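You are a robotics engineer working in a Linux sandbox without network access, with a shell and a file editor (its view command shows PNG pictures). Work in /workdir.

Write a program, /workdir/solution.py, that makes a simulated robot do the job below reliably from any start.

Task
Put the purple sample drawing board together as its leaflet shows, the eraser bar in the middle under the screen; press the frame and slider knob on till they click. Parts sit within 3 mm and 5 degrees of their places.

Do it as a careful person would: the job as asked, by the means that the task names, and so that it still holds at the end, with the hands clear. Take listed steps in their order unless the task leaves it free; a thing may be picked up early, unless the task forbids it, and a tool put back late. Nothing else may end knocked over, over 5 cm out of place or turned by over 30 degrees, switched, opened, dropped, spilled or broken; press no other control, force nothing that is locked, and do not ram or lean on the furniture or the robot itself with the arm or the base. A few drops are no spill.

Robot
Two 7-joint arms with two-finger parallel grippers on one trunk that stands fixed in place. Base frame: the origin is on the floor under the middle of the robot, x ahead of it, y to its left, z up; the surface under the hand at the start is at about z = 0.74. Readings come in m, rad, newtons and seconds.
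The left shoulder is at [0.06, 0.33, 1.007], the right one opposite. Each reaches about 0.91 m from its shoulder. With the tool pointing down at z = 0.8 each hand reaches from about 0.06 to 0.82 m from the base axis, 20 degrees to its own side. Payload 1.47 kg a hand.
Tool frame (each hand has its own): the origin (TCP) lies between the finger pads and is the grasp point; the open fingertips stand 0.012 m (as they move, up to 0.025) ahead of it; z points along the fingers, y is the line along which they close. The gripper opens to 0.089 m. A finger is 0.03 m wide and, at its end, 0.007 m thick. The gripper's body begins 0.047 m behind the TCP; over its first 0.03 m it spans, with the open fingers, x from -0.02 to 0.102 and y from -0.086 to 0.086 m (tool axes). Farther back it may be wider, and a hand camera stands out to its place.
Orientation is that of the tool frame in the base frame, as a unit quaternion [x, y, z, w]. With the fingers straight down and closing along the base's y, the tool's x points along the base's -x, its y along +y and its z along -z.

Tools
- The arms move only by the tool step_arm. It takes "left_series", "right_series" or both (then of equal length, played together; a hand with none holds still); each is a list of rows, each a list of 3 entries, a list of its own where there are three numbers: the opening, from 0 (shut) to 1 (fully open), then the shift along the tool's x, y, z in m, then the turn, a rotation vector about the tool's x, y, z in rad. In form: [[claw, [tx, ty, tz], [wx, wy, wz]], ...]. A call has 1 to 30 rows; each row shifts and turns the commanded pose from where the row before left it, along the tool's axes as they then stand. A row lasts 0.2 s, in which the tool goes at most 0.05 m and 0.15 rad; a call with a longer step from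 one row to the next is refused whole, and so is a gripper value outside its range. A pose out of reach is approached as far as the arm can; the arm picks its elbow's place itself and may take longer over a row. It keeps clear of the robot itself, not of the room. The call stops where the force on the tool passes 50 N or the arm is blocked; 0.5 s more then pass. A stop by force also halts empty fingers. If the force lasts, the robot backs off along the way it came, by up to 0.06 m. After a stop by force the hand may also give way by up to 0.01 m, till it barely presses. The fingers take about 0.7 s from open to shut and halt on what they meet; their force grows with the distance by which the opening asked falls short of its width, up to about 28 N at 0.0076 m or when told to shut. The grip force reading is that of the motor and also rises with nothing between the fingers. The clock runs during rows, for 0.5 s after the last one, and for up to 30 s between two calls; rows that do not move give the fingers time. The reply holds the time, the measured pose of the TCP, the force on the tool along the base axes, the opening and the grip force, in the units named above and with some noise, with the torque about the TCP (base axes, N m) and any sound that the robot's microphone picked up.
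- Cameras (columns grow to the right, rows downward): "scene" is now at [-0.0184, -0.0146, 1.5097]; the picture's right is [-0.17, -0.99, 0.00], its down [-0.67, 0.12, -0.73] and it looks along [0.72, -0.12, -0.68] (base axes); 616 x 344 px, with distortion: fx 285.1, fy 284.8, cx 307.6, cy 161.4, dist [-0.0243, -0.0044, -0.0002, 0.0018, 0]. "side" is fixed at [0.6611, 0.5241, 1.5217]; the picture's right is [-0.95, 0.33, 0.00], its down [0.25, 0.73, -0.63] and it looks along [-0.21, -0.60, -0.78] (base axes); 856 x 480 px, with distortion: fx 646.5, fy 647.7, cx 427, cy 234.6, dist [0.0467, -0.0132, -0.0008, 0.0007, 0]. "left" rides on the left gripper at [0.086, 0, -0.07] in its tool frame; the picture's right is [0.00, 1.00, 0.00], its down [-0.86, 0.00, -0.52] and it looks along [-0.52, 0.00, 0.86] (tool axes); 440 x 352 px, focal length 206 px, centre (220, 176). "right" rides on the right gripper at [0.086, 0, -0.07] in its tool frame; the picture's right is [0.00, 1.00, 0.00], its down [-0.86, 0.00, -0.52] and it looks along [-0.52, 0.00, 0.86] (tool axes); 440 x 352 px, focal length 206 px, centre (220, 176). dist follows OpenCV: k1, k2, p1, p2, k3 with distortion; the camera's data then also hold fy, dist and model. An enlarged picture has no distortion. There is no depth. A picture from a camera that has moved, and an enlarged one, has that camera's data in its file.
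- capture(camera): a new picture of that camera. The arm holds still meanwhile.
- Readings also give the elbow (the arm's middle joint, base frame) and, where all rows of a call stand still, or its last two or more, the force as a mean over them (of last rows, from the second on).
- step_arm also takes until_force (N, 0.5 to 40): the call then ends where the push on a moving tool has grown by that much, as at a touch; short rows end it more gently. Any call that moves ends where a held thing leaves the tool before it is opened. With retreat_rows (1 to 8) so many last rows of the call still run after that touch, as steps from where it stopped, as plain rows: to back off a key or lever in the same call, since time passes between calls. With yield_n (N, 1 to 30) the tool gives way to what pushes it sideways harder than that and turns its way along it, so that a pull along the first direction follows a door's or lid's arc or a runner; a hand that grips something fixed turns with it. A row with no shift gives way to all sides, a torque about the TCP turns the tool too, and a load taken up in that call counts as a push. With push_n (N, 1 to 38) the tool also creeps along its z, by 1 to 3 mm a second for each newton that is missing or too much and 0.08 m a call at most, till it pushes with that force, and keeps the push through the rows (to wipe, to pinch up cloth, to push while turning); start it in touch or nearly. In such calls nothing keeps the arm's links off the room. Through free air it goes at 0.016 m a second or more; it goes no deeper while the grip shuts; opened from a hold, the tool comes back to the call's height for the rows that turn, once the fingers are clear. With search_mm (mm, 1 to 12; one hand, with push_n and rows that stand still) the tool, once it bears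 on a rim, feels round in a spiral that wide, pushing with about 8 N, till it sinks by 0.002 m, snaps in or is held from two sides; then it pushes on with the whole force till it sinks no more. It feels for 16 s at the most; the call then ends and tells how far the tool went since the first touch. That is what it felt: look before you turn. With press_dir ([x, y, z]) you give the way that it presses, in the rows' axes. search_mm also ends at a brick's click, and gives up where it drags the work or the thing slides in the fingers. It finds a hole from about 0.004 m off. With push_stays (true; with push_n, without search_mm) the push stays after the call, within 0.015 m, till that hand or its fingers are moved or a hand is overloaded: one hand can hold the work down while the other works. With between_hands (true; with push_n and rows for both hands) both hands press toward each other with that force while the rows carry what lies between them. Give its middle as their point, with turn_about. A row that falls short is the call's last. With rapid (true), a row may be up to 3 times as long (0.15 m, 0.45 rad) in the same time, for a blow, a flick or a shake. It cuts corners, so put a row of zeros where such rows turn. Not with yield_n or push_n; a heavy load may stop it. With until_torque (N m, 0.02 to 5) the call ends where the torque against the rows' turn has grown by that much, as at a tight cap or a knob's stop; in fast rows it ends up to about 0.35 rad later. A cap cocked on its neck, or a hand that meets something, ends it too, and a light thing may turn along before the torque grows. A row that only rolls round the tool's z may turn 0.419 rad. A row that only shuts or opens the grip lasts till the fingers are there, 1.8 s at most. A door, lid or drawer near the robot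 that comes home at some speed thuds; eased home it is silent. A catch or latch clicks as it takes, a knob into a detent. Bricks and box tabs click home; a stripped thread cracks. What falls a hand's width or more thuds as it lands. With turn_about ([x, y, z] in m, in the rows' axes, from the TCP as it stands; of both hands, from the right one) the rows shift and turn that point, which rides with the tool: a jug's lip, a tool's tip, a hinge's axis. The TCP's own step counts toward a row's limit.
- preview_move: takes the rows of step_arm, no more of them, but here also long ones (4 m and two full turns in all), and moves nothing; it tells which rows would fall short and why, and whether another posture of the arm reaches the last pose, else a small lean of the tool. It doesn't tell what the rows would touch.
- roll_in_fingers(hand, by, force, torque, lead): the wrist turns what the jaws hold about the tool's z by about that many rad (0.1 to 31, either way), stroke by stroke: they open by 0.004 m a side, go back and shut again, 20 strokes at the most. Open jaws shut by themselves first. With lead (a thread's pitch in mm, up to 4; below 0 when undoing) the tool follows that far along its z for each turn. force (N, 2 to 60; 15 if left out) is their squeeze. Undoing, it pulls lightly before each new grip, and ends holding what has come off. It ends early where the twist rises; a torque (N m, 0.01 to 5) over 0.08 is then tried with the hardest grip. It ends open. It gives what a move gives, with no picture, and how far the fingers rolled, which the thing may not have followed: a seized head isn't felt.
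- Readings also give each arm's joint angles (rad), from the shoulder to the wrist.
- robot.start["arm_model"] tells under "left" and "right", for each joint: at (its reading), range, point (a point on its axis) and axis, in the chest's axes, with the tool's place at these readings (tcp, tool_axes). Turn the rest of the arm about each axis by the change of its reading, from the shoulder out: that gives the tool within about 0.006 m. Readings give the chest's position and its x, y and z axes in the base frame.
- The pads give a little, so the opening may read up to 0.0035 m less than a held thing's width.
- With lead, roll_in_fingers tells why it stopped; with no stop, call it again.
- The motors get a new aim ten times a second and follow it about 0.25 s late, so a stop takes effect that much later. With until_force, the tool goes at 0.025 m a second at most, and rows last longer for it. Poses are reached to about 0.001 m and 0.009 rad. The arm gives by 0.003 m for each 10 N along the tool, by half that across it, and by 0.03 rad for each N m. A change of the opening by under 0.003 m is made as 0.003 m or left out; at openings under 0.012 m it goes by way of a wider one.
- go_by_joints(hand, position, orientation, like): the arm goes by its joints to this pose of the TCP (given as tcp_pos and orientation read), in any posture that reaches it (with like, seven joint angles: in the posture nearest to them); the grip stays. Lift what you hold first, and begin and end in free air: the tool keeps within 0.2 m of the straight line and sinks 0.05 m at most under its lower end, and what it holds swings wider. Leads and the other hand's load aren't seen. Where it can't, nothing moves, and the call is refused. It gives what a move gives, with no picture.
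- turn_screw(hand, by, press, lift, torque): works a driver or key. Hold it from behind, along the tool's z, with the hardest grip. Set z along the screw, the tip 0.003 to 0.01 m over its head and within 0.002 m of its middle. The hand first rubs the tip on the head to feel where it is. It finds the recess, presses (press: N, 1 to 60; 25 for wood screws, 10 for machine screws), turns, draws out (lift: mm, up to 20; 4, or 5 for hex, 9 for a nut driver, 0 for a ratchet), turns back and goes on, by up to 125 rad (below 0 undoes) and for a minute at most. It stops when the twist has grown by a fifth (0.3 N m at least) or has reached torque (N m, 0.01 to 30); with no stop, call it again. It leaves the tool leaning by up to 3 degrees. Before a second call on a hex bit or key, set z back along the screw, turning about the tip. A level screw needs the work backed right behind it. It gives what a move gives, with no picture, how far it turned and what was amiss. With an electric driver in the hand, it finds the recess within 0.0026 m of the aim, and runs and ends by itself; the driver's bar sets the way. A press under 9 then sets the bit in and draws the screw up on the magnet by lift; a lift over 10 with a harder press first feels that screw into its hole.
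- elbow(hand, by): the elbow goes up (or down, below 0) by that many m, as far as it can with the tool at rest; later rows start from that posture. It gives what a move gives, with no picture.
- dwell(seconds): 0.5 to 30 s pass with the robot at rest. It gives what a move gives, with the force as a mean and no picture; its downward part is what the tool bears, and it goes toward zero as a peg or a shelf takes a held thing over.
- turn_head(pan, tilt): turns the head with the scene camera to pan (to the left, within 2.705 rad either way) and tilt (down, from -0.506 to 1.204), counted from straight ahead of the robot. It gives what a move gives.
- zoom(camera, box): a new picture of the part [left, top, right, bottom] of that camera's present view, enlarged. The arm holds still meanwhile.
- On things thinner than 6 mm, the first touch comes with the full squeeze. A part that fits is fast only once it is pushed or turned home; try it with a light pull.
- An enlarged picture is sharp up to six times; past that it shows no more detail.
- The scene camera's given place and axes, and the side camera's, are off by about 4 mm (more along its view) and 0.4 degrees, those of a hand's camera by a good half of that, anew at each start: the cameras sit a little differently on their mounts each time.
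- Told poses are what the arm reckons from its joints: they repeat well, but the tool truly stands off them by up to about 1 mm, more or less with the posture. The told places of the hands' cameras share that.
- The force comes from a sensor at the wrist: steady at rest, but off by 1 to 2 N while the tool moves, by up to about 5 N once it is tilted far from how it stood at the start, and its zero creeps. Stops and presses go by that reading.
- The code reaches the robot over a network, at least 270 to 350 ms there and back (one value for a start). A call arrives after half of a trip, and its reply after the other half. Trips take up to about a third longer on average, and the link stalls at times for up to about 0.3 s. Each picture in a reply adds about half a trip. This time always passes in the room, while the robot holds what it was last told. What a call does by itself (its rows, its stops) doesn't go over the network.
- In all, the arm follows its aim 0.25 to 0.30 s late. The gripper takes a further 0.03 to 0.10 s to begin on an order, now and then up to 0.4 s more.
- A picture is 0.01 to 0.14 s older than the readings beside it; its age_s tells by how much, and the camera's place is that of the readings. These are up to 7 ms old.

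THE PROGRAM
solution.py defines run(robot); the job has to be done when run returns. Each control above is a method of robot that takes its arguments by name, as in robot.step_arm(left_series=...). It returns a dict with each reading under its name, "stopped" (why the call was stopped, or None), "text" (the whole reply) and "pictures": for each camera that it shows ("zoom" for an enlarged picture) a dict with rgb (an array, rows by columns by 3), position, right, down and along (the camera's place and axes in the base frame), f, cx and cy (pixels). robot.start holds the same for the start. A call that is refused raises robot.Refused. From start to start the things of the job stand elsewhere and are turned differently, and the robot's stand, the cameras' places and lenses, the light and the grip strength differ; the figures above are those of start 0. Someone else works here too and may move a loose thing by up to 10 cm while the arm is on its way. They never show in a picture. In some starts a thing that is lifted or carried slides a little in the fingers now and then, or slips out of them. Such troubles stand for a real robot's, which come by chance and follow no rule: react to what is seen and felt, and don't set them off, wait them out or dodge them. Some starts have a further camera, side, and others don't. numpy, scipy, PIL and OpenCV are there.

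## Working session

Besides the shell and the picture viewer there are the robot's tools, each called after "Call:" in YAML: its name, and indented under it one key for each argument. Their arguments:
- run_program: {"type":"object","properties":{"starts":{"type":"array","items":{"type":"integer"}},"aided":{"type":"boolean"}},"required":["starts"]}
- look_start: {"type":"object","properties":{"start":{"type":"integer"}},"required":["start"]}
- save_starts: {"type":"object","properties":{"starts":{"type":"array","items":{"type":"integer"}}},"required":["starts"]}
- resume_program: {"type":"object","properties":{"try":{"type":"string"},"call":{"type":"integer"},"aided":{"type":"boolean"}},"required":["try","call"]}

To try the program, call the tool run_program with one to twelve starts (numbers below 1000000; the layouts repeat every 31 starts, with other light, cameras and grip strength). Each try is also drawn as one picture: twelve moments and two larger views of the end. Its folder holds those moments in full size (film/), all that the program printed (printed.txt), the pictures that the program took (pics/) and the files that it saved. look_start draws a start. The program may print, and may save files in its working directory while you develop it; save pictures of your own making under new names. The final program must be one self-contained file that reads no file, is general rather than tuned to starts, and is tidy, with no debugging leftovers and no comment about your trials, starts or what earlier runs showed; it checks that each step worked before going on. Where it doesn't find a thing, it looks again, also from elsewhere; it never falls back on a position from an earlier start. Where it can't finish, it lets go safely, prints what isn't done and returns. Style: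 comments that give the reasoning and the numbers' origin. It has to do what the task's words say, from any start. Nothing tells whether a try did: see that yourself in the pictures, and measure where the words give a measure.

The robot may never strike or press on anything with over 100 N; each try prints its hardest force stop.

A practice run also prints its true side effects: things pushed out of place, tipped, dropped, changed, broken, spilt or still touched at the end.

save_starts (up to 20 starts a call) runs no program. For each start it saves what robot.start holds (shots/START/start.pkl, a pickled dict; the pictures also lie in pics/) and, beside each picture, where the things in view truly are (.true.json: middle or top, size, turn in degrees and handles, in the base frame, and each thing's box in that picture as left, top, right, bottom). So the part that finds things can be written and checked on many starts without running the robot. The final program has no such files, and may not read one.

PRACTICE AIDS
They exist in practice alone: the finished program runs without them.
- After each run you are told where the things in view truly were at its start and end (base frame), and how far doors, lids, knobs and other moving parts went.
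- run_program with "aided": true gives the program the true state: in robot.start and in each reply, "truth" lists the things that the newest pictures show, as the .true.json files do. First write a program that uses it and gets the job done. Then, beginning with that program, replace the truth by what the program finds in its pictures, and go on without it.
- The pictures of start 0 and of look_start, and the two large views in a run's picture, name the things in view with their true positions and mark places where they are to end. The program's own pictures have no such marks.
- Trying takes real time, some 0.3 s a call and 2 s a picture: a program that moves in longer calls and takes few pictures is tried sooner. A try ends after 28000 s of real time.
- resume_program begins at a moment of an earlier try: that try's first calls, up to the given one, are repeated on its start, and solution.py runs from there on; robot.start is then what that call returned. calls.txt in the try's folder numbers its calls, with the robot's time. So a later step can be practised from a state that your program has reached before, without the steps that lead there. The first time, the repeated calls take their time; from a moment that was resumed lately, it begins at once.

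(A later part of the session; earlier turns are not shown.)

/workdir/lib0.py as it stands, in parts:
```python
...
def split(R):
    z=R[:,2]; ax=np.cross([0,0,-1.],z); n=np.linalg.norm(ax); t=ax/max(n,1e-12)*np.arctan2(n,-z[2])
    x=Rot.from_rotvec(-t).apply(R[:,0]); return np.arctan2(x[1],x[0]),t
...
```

```bash
cd /workdir && ls runs/047_start181 && cat > t_end.py <<'E'
import numpy as np
# case, eraser, screen, round, square, tri, stylus, frame, knob: x y z turn (copied from the run's truth lines)
D={
176:"607 112 750 -90;594 111 757 -90;615 112 756 -90;571 208 764 112;606 208 764 0;638 211 764 30;606 16 760 0;615 112 761 90;555 111 769 124",
177:"625 88 750 1;625 75 757 1;626 96 756 1;530 51 764 -92;530 86 764 91;526 118 764 120;721 88 760 91;625 96 761 1;626 36 769 -100",
178:"606 12 750 -90;593 12 757 -90;614 12 756 -90;571 108 764 -42;605 108 764 -180;643 108 764 -90;605 -84 760 0;614 12 761 90;554 12 769 -128",
179:"522 13 750 179;521 26 757 179;521 5 756 -1;618 48 764 151;618 13 764 0;617 -25 764 179;426 15 760 -90;522 5 761 180;521 65 769 -115",
180:"556 -64 750 166;559 -51 757 166;555 -72 756 166;658 -52 764 -88;650 -85 764 -14;641 -122 764 167;463 -40 760 -104;555 -72 761 -14;568 -13 769 -70",
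181:"658 -85 750 84;670 -85 757 84;650 -84 756 -96;684 -184 764 -21;650 -180 764 174;617 -180 764 -156;668 11 760 174;650 -84 761 -96;709 -89 769 -149",
182:"521 85 750 -150;514 97 757 -150;525 78 756 30;586 165 764 -11;604 134 764 30;617 105 764 90;437 39 760 -60;525 78 761 30;495 131 769 -43",
183:"678 25 750 -92;665 26 757 -92;686 25 756 -92;646 123 764 177;680 121 764 178;712 124 764 29;674 -70 761 -2;686 25 761 88;626 27 769 -88",
184:"504 -137 750 -179;504 -123 757 -179;503 -145 756 1;599 -99 764 -168;599 -134 764 91;603 -166 764 -59;407 -137 760 -89;504 -145 761 -179;503 -84 769 17",
201:"606 10 750 -89;593 9 757 -89;614 10 756 -90;569 106 764 -74;604 106 764 90;636 110 764 31;607 -86 760 0;614 10 761 91;554 9 769 -159",
205:"684 -12 750 179;684 1 757 178;684 -20 756 179;780 22 764 -71;780 -13 764 -91;782 -45 764 -61;588 -9 760 -91;684 -20 761 -1;685 40 769 103",
206:"613 83 750 0;613 69 757 0;613 91 756 0;517 47 764 70;517 82 764 180;517 120 764 0;710 82 760 90;613 91 761 -180;613 30 769 168"}
names="eraser screen round square tri stylus frame knob".split()
seat=[(0,-13),(0,8),(-96,-36),(-96,-1),(-96,33),(96,-1.4),(0,8),(0,-52)]
per=[360,180,None,90,120,360,180,None]; yaw0=[0,0,0,0,0,90,0,0]
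print('     '+' '.join(f'{n:>14}' for n in names))
for s,t in D.items():
    a=np.array([[float(v) for v in p.split()] for p in t.split(';')]); c=a[0]; r=np.radians(c[3])
    R=np.array([[np.cos(r),np.sin(r)],[-np.sin(r),np.cos(r)]]); out=[]
    for n,p,q,m,y in zip(names,a[1:],seat,per,yaw0):
        xy=p[:2]-c[:2]
        if n=='tri':  # the truth gives the middle of its box, off the centroid along its own y
            k=np.radians(p[3]); xy=xy-4*np.array([-np.sin(k),np.cos(k)])
        e=np.linalg.norm(R@xy-q); d=0 if m is None else (p[3]-c[3]-y+m/2)%m-m/2
        out.append(f'{e:4.1f}mm {d:3.0f}d {int(p[2])%100}')
    print(s,' '+' '.join(out))
E
python t_end.py; cmp solution.py tmp/final_c.py && echo same
```

```text
calls.txt
film
film.png
pics
printed.txt
solution.py
             eraser         screen          round         square            tri         stylus          frame           knob
176   1.0mm   0d 57  0.0mm   0d 56  0.0mm   0d 64  0.0mm   0d 64  0.5mm   0d 64  0.4mm   0d 60  0.0mm   0d 61  1.0mm   0d 69
177   0.2mm   0d 57  1.1mm   0d 56  0.8mm   0d 64  1.2mm   0d 64  1.2mm  -1d 64  0.3mm   0d 60  0.1mm   0d 61  0.1mm   0d 69
178   0.0mm   0d 57  0.0mm   0d 56  1.0mm   0d 64  0.0mm   0d 64  0.0mm   0d 64  0.4mm   0d 60  0.0mm   0d 61  0.0mm   0d 69
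179   1.2mm   0d 57  0.9mm   0d 56  0.9mm   0d 64  0.7mm   1d 64  0.8mm   0d 64  1.1mm   1d 60  0.1mm   1d 61  1.9mm   0d 69
180   0.4mm   0d 57  1.0mm   0d 56  0.3mm   0d 64  1.4mm   0d 64  1.4mm   1d 64  0.6mm   0d 60  1.0mm   0d 61  0.8mm   0d 69
181   1.6mm   0d 57  0.2mm   0d 56  0.3mm   0d 64  1.2mm   0d 64  0.7mm   0d 64  1.6mm   0d 60  0.2mm   0d 61  1.6mm   0d 69
182   0.9mm   0d 57  0.1mm   0d 56  0.8mm   0d 64  0.4mm   0d 64  0.7mm   0d 64  0.8mm   0d 60  0.1mm   0d 61  1.0mm   0d 69
183   0.5mm   0d 57  0.3mm   0d 56  1.0mm   0d 64  0.4mm   0d 64  0.8mm   1d 64  1.2mm   0d 61  0.3mm   0d 61  0.2mm   0d 69
184   1.0mm   0d 57  1.1mm   0d 56  0.5mm   0d 64  1.0mm   0d 64  1.0mm   0d 64  1.0mm   0d 60  0.1mm   0d 61  1.0mm   0d 69
201   0.8mm   0d 57  0.1mm  -1d 56  0.9mm   0d 64  0.7mm  -1d 64  0.7mm   0d 64  0.7mm  -1d 60  0.1mm   0d 61  0.1mm   0d 69
205   0.2mm  -1d 57  0.1mm   0d 56  0.7mm   0d 64  0.3mm   0d 64  0.9mm   0d 64  0.1mm   0d 60  0.1mm   0d 61  0.1mm   0d 69
206   1.0mm   0d 57  0.0mm   0d 56  0.0mm   0d 64  0.0mm   0d 64  0.0mm   0d 64  1.1mm   0d 60  0.0mm   0d 61  1.0mm   0d 69
same
```

View /workdir/runs/047_start181/film.png

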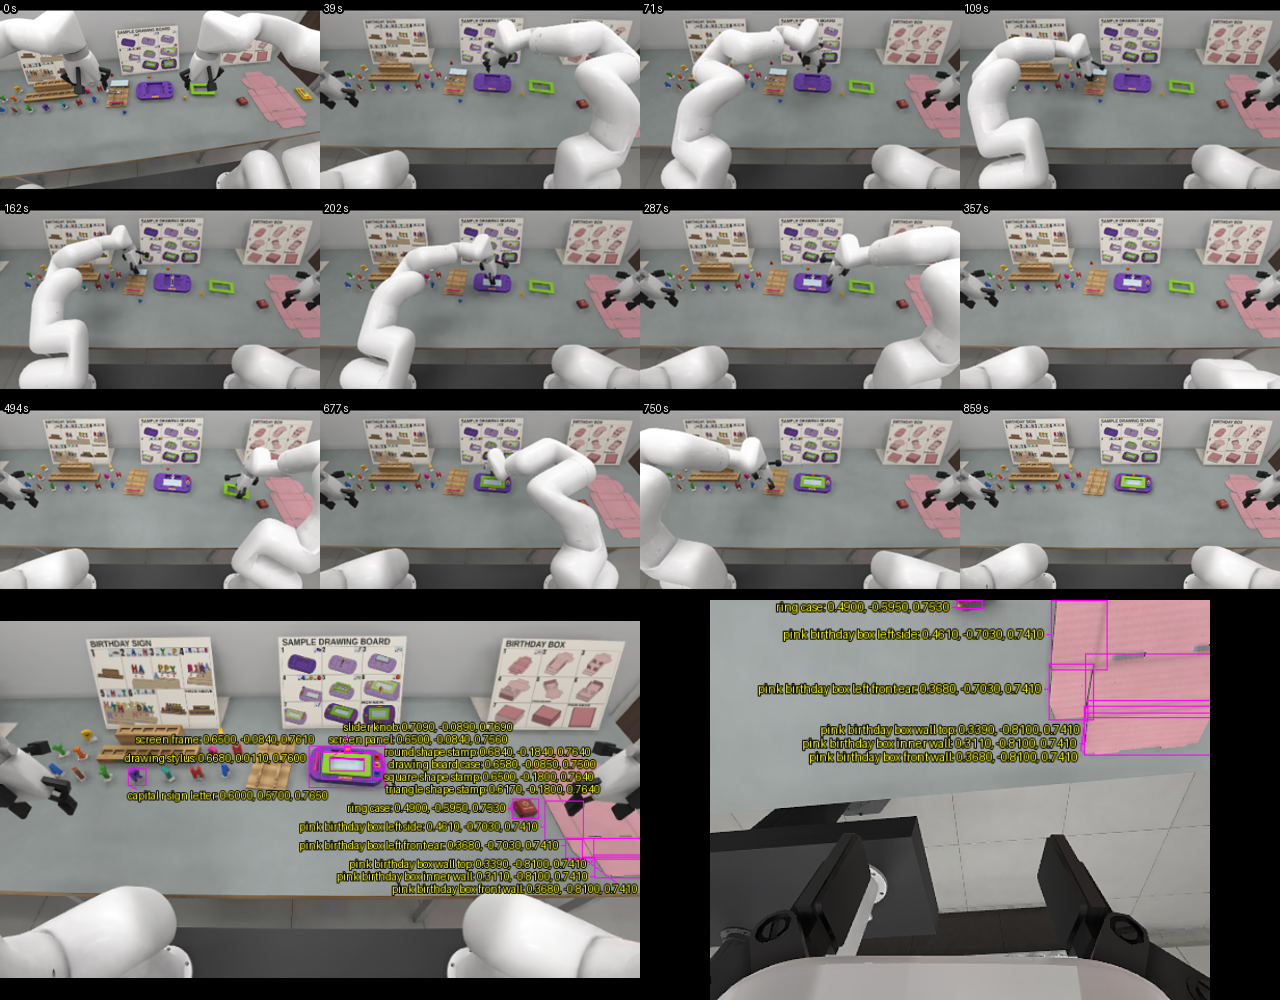

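```bash
cd /workdir && cmp solution.py runs/047_start181/solution.py && echo identical; grep -n -i "start\b\|starts\|trial\|earlier run\|debug\|TODO\|note(\|truth\|\.json\|\.pkl\|imwrite\|print(" solution.py; sed -n 1,60p solution.py; head -5 runs/047_start181/calls.txt; python - <<'E'
import ast,re,collections
s=open('solution.py').read(); t=ast.parse(s)
names=[n.name for n in ast.walk(t) if isinstance(n,(ast.FunctionDef,ast.ClassDef))]+[x.id for n in t.body if isinstance(n,ast.Assign) for y in n.targets for x in ast.walk(y) if isinstance(x,ast.Name)]
print('unused:',[n for n in set(names) if len(re.findall(r'\b'+n+r'\b',s))<2 and not n.startswith('__')])
E
```

```text
identical
394:    start = views[0].on_level(middles[0], floor + part.middle[2])
397:        T = part.resting(pose(start - R @ part.patch.mean(0), R), floor)
406:            depth = (start - view.camera[:3, 3]) @ view.camera[:3, 2]
425:    start = carry(local, points) @ faces[:, :3].T + faces[:, 3] - margin
426:    change = carry(local, eye) @ faces[:, :3].T + faces[:, 3] - margin - start
427:    crossing = -start / np.where(np.abs(change) < 1e-12, 1e-12, change)
682:        self.robot, self.readings = robot, dict(robot.start)
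778:    def route(self, start, goal, stride=0.04):
780:        (lean0, yaw0), (lean1, yaw1) = lean_and_yaw(start), lean_and_yaw(goal)
781:        p0, p1 = start[:3, 3], goal[:3, 3]
790:        if rows > 3:  # half steps at both ends, for a gentle start and stop
1832:                print(f"{part.name if part else 'last look'}: {trouble}")
1857:        print(f"The hands could not be withdrawn: {trouble}")
1859:    print("The drawing board is put together." if done else f"Not done: {', '.join(undone) or 'centring the slider'}.")
"""Puts the sample drawing board together in the order of its leaflet.

The head camera finds the things by colour and shape. A hand camera then measures each part by
fitting a model's edges to its pictures: on the table, in the fingers over its place, and once
more when it sits. A step that goes wrong is begun again from a new survey of the table.
"""

import collections
import itertools

import cv2
import numpy as np
from scipy.spatial import ConvexHull
from scipy.spatial.transform import Rotation

MM = 1e-3
DEG = np.pi / 180
UP = np.array([0.0, 0.0, 1.0])
TABLE = 0.74  # height of the table top, from the robot's description


class Trouble(Exception):
    """Something was not as expected, so the step has to be begun again."""


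# ---------------------------------------------------------------------------------------------
# Poses (4 x 4 matrices)
# ---------------------------------------------------------------------------------------------

def turn(vector):
    return cv2.Rodrigues(np.asarray(vector, float))[0]


def turn_vector(R):
    return Rotation.from_matrix(R[:3, :3]).as_rotvec()


def pose(position=(0, 0, 0), R=None, yaw=0.0):
    T = np.eye(4)
    T[:3, :3] = turn(UP * yaw) if R is None else R
    T[:3, 3] = position
    return T


def inverse(T):
    return pose(-T[:3, :3].T @ T[:3, 3], T[:3, :3].T)


def carry(T, points):
    return np.asarray(points, float) @ T[:3, :3].T + T[:3, 3]


def shifted(T, shift):
    return pose(T[:3, 3] + shift, T[:3, :3])


def nudged(T, step):
    """T shifted by step[:3] and turned by step[3:] about its own origin, both in the outer axes."""
    return pose(T[:3, 3] + step[:3], turn(step[3:]) @ T[:3, :3])

1 5.9 s step_arm
2 12.0 s step_arm
3 13.5 s turn_head
4 13.9 s capture
5 14.5 s zoom
unused: []
```

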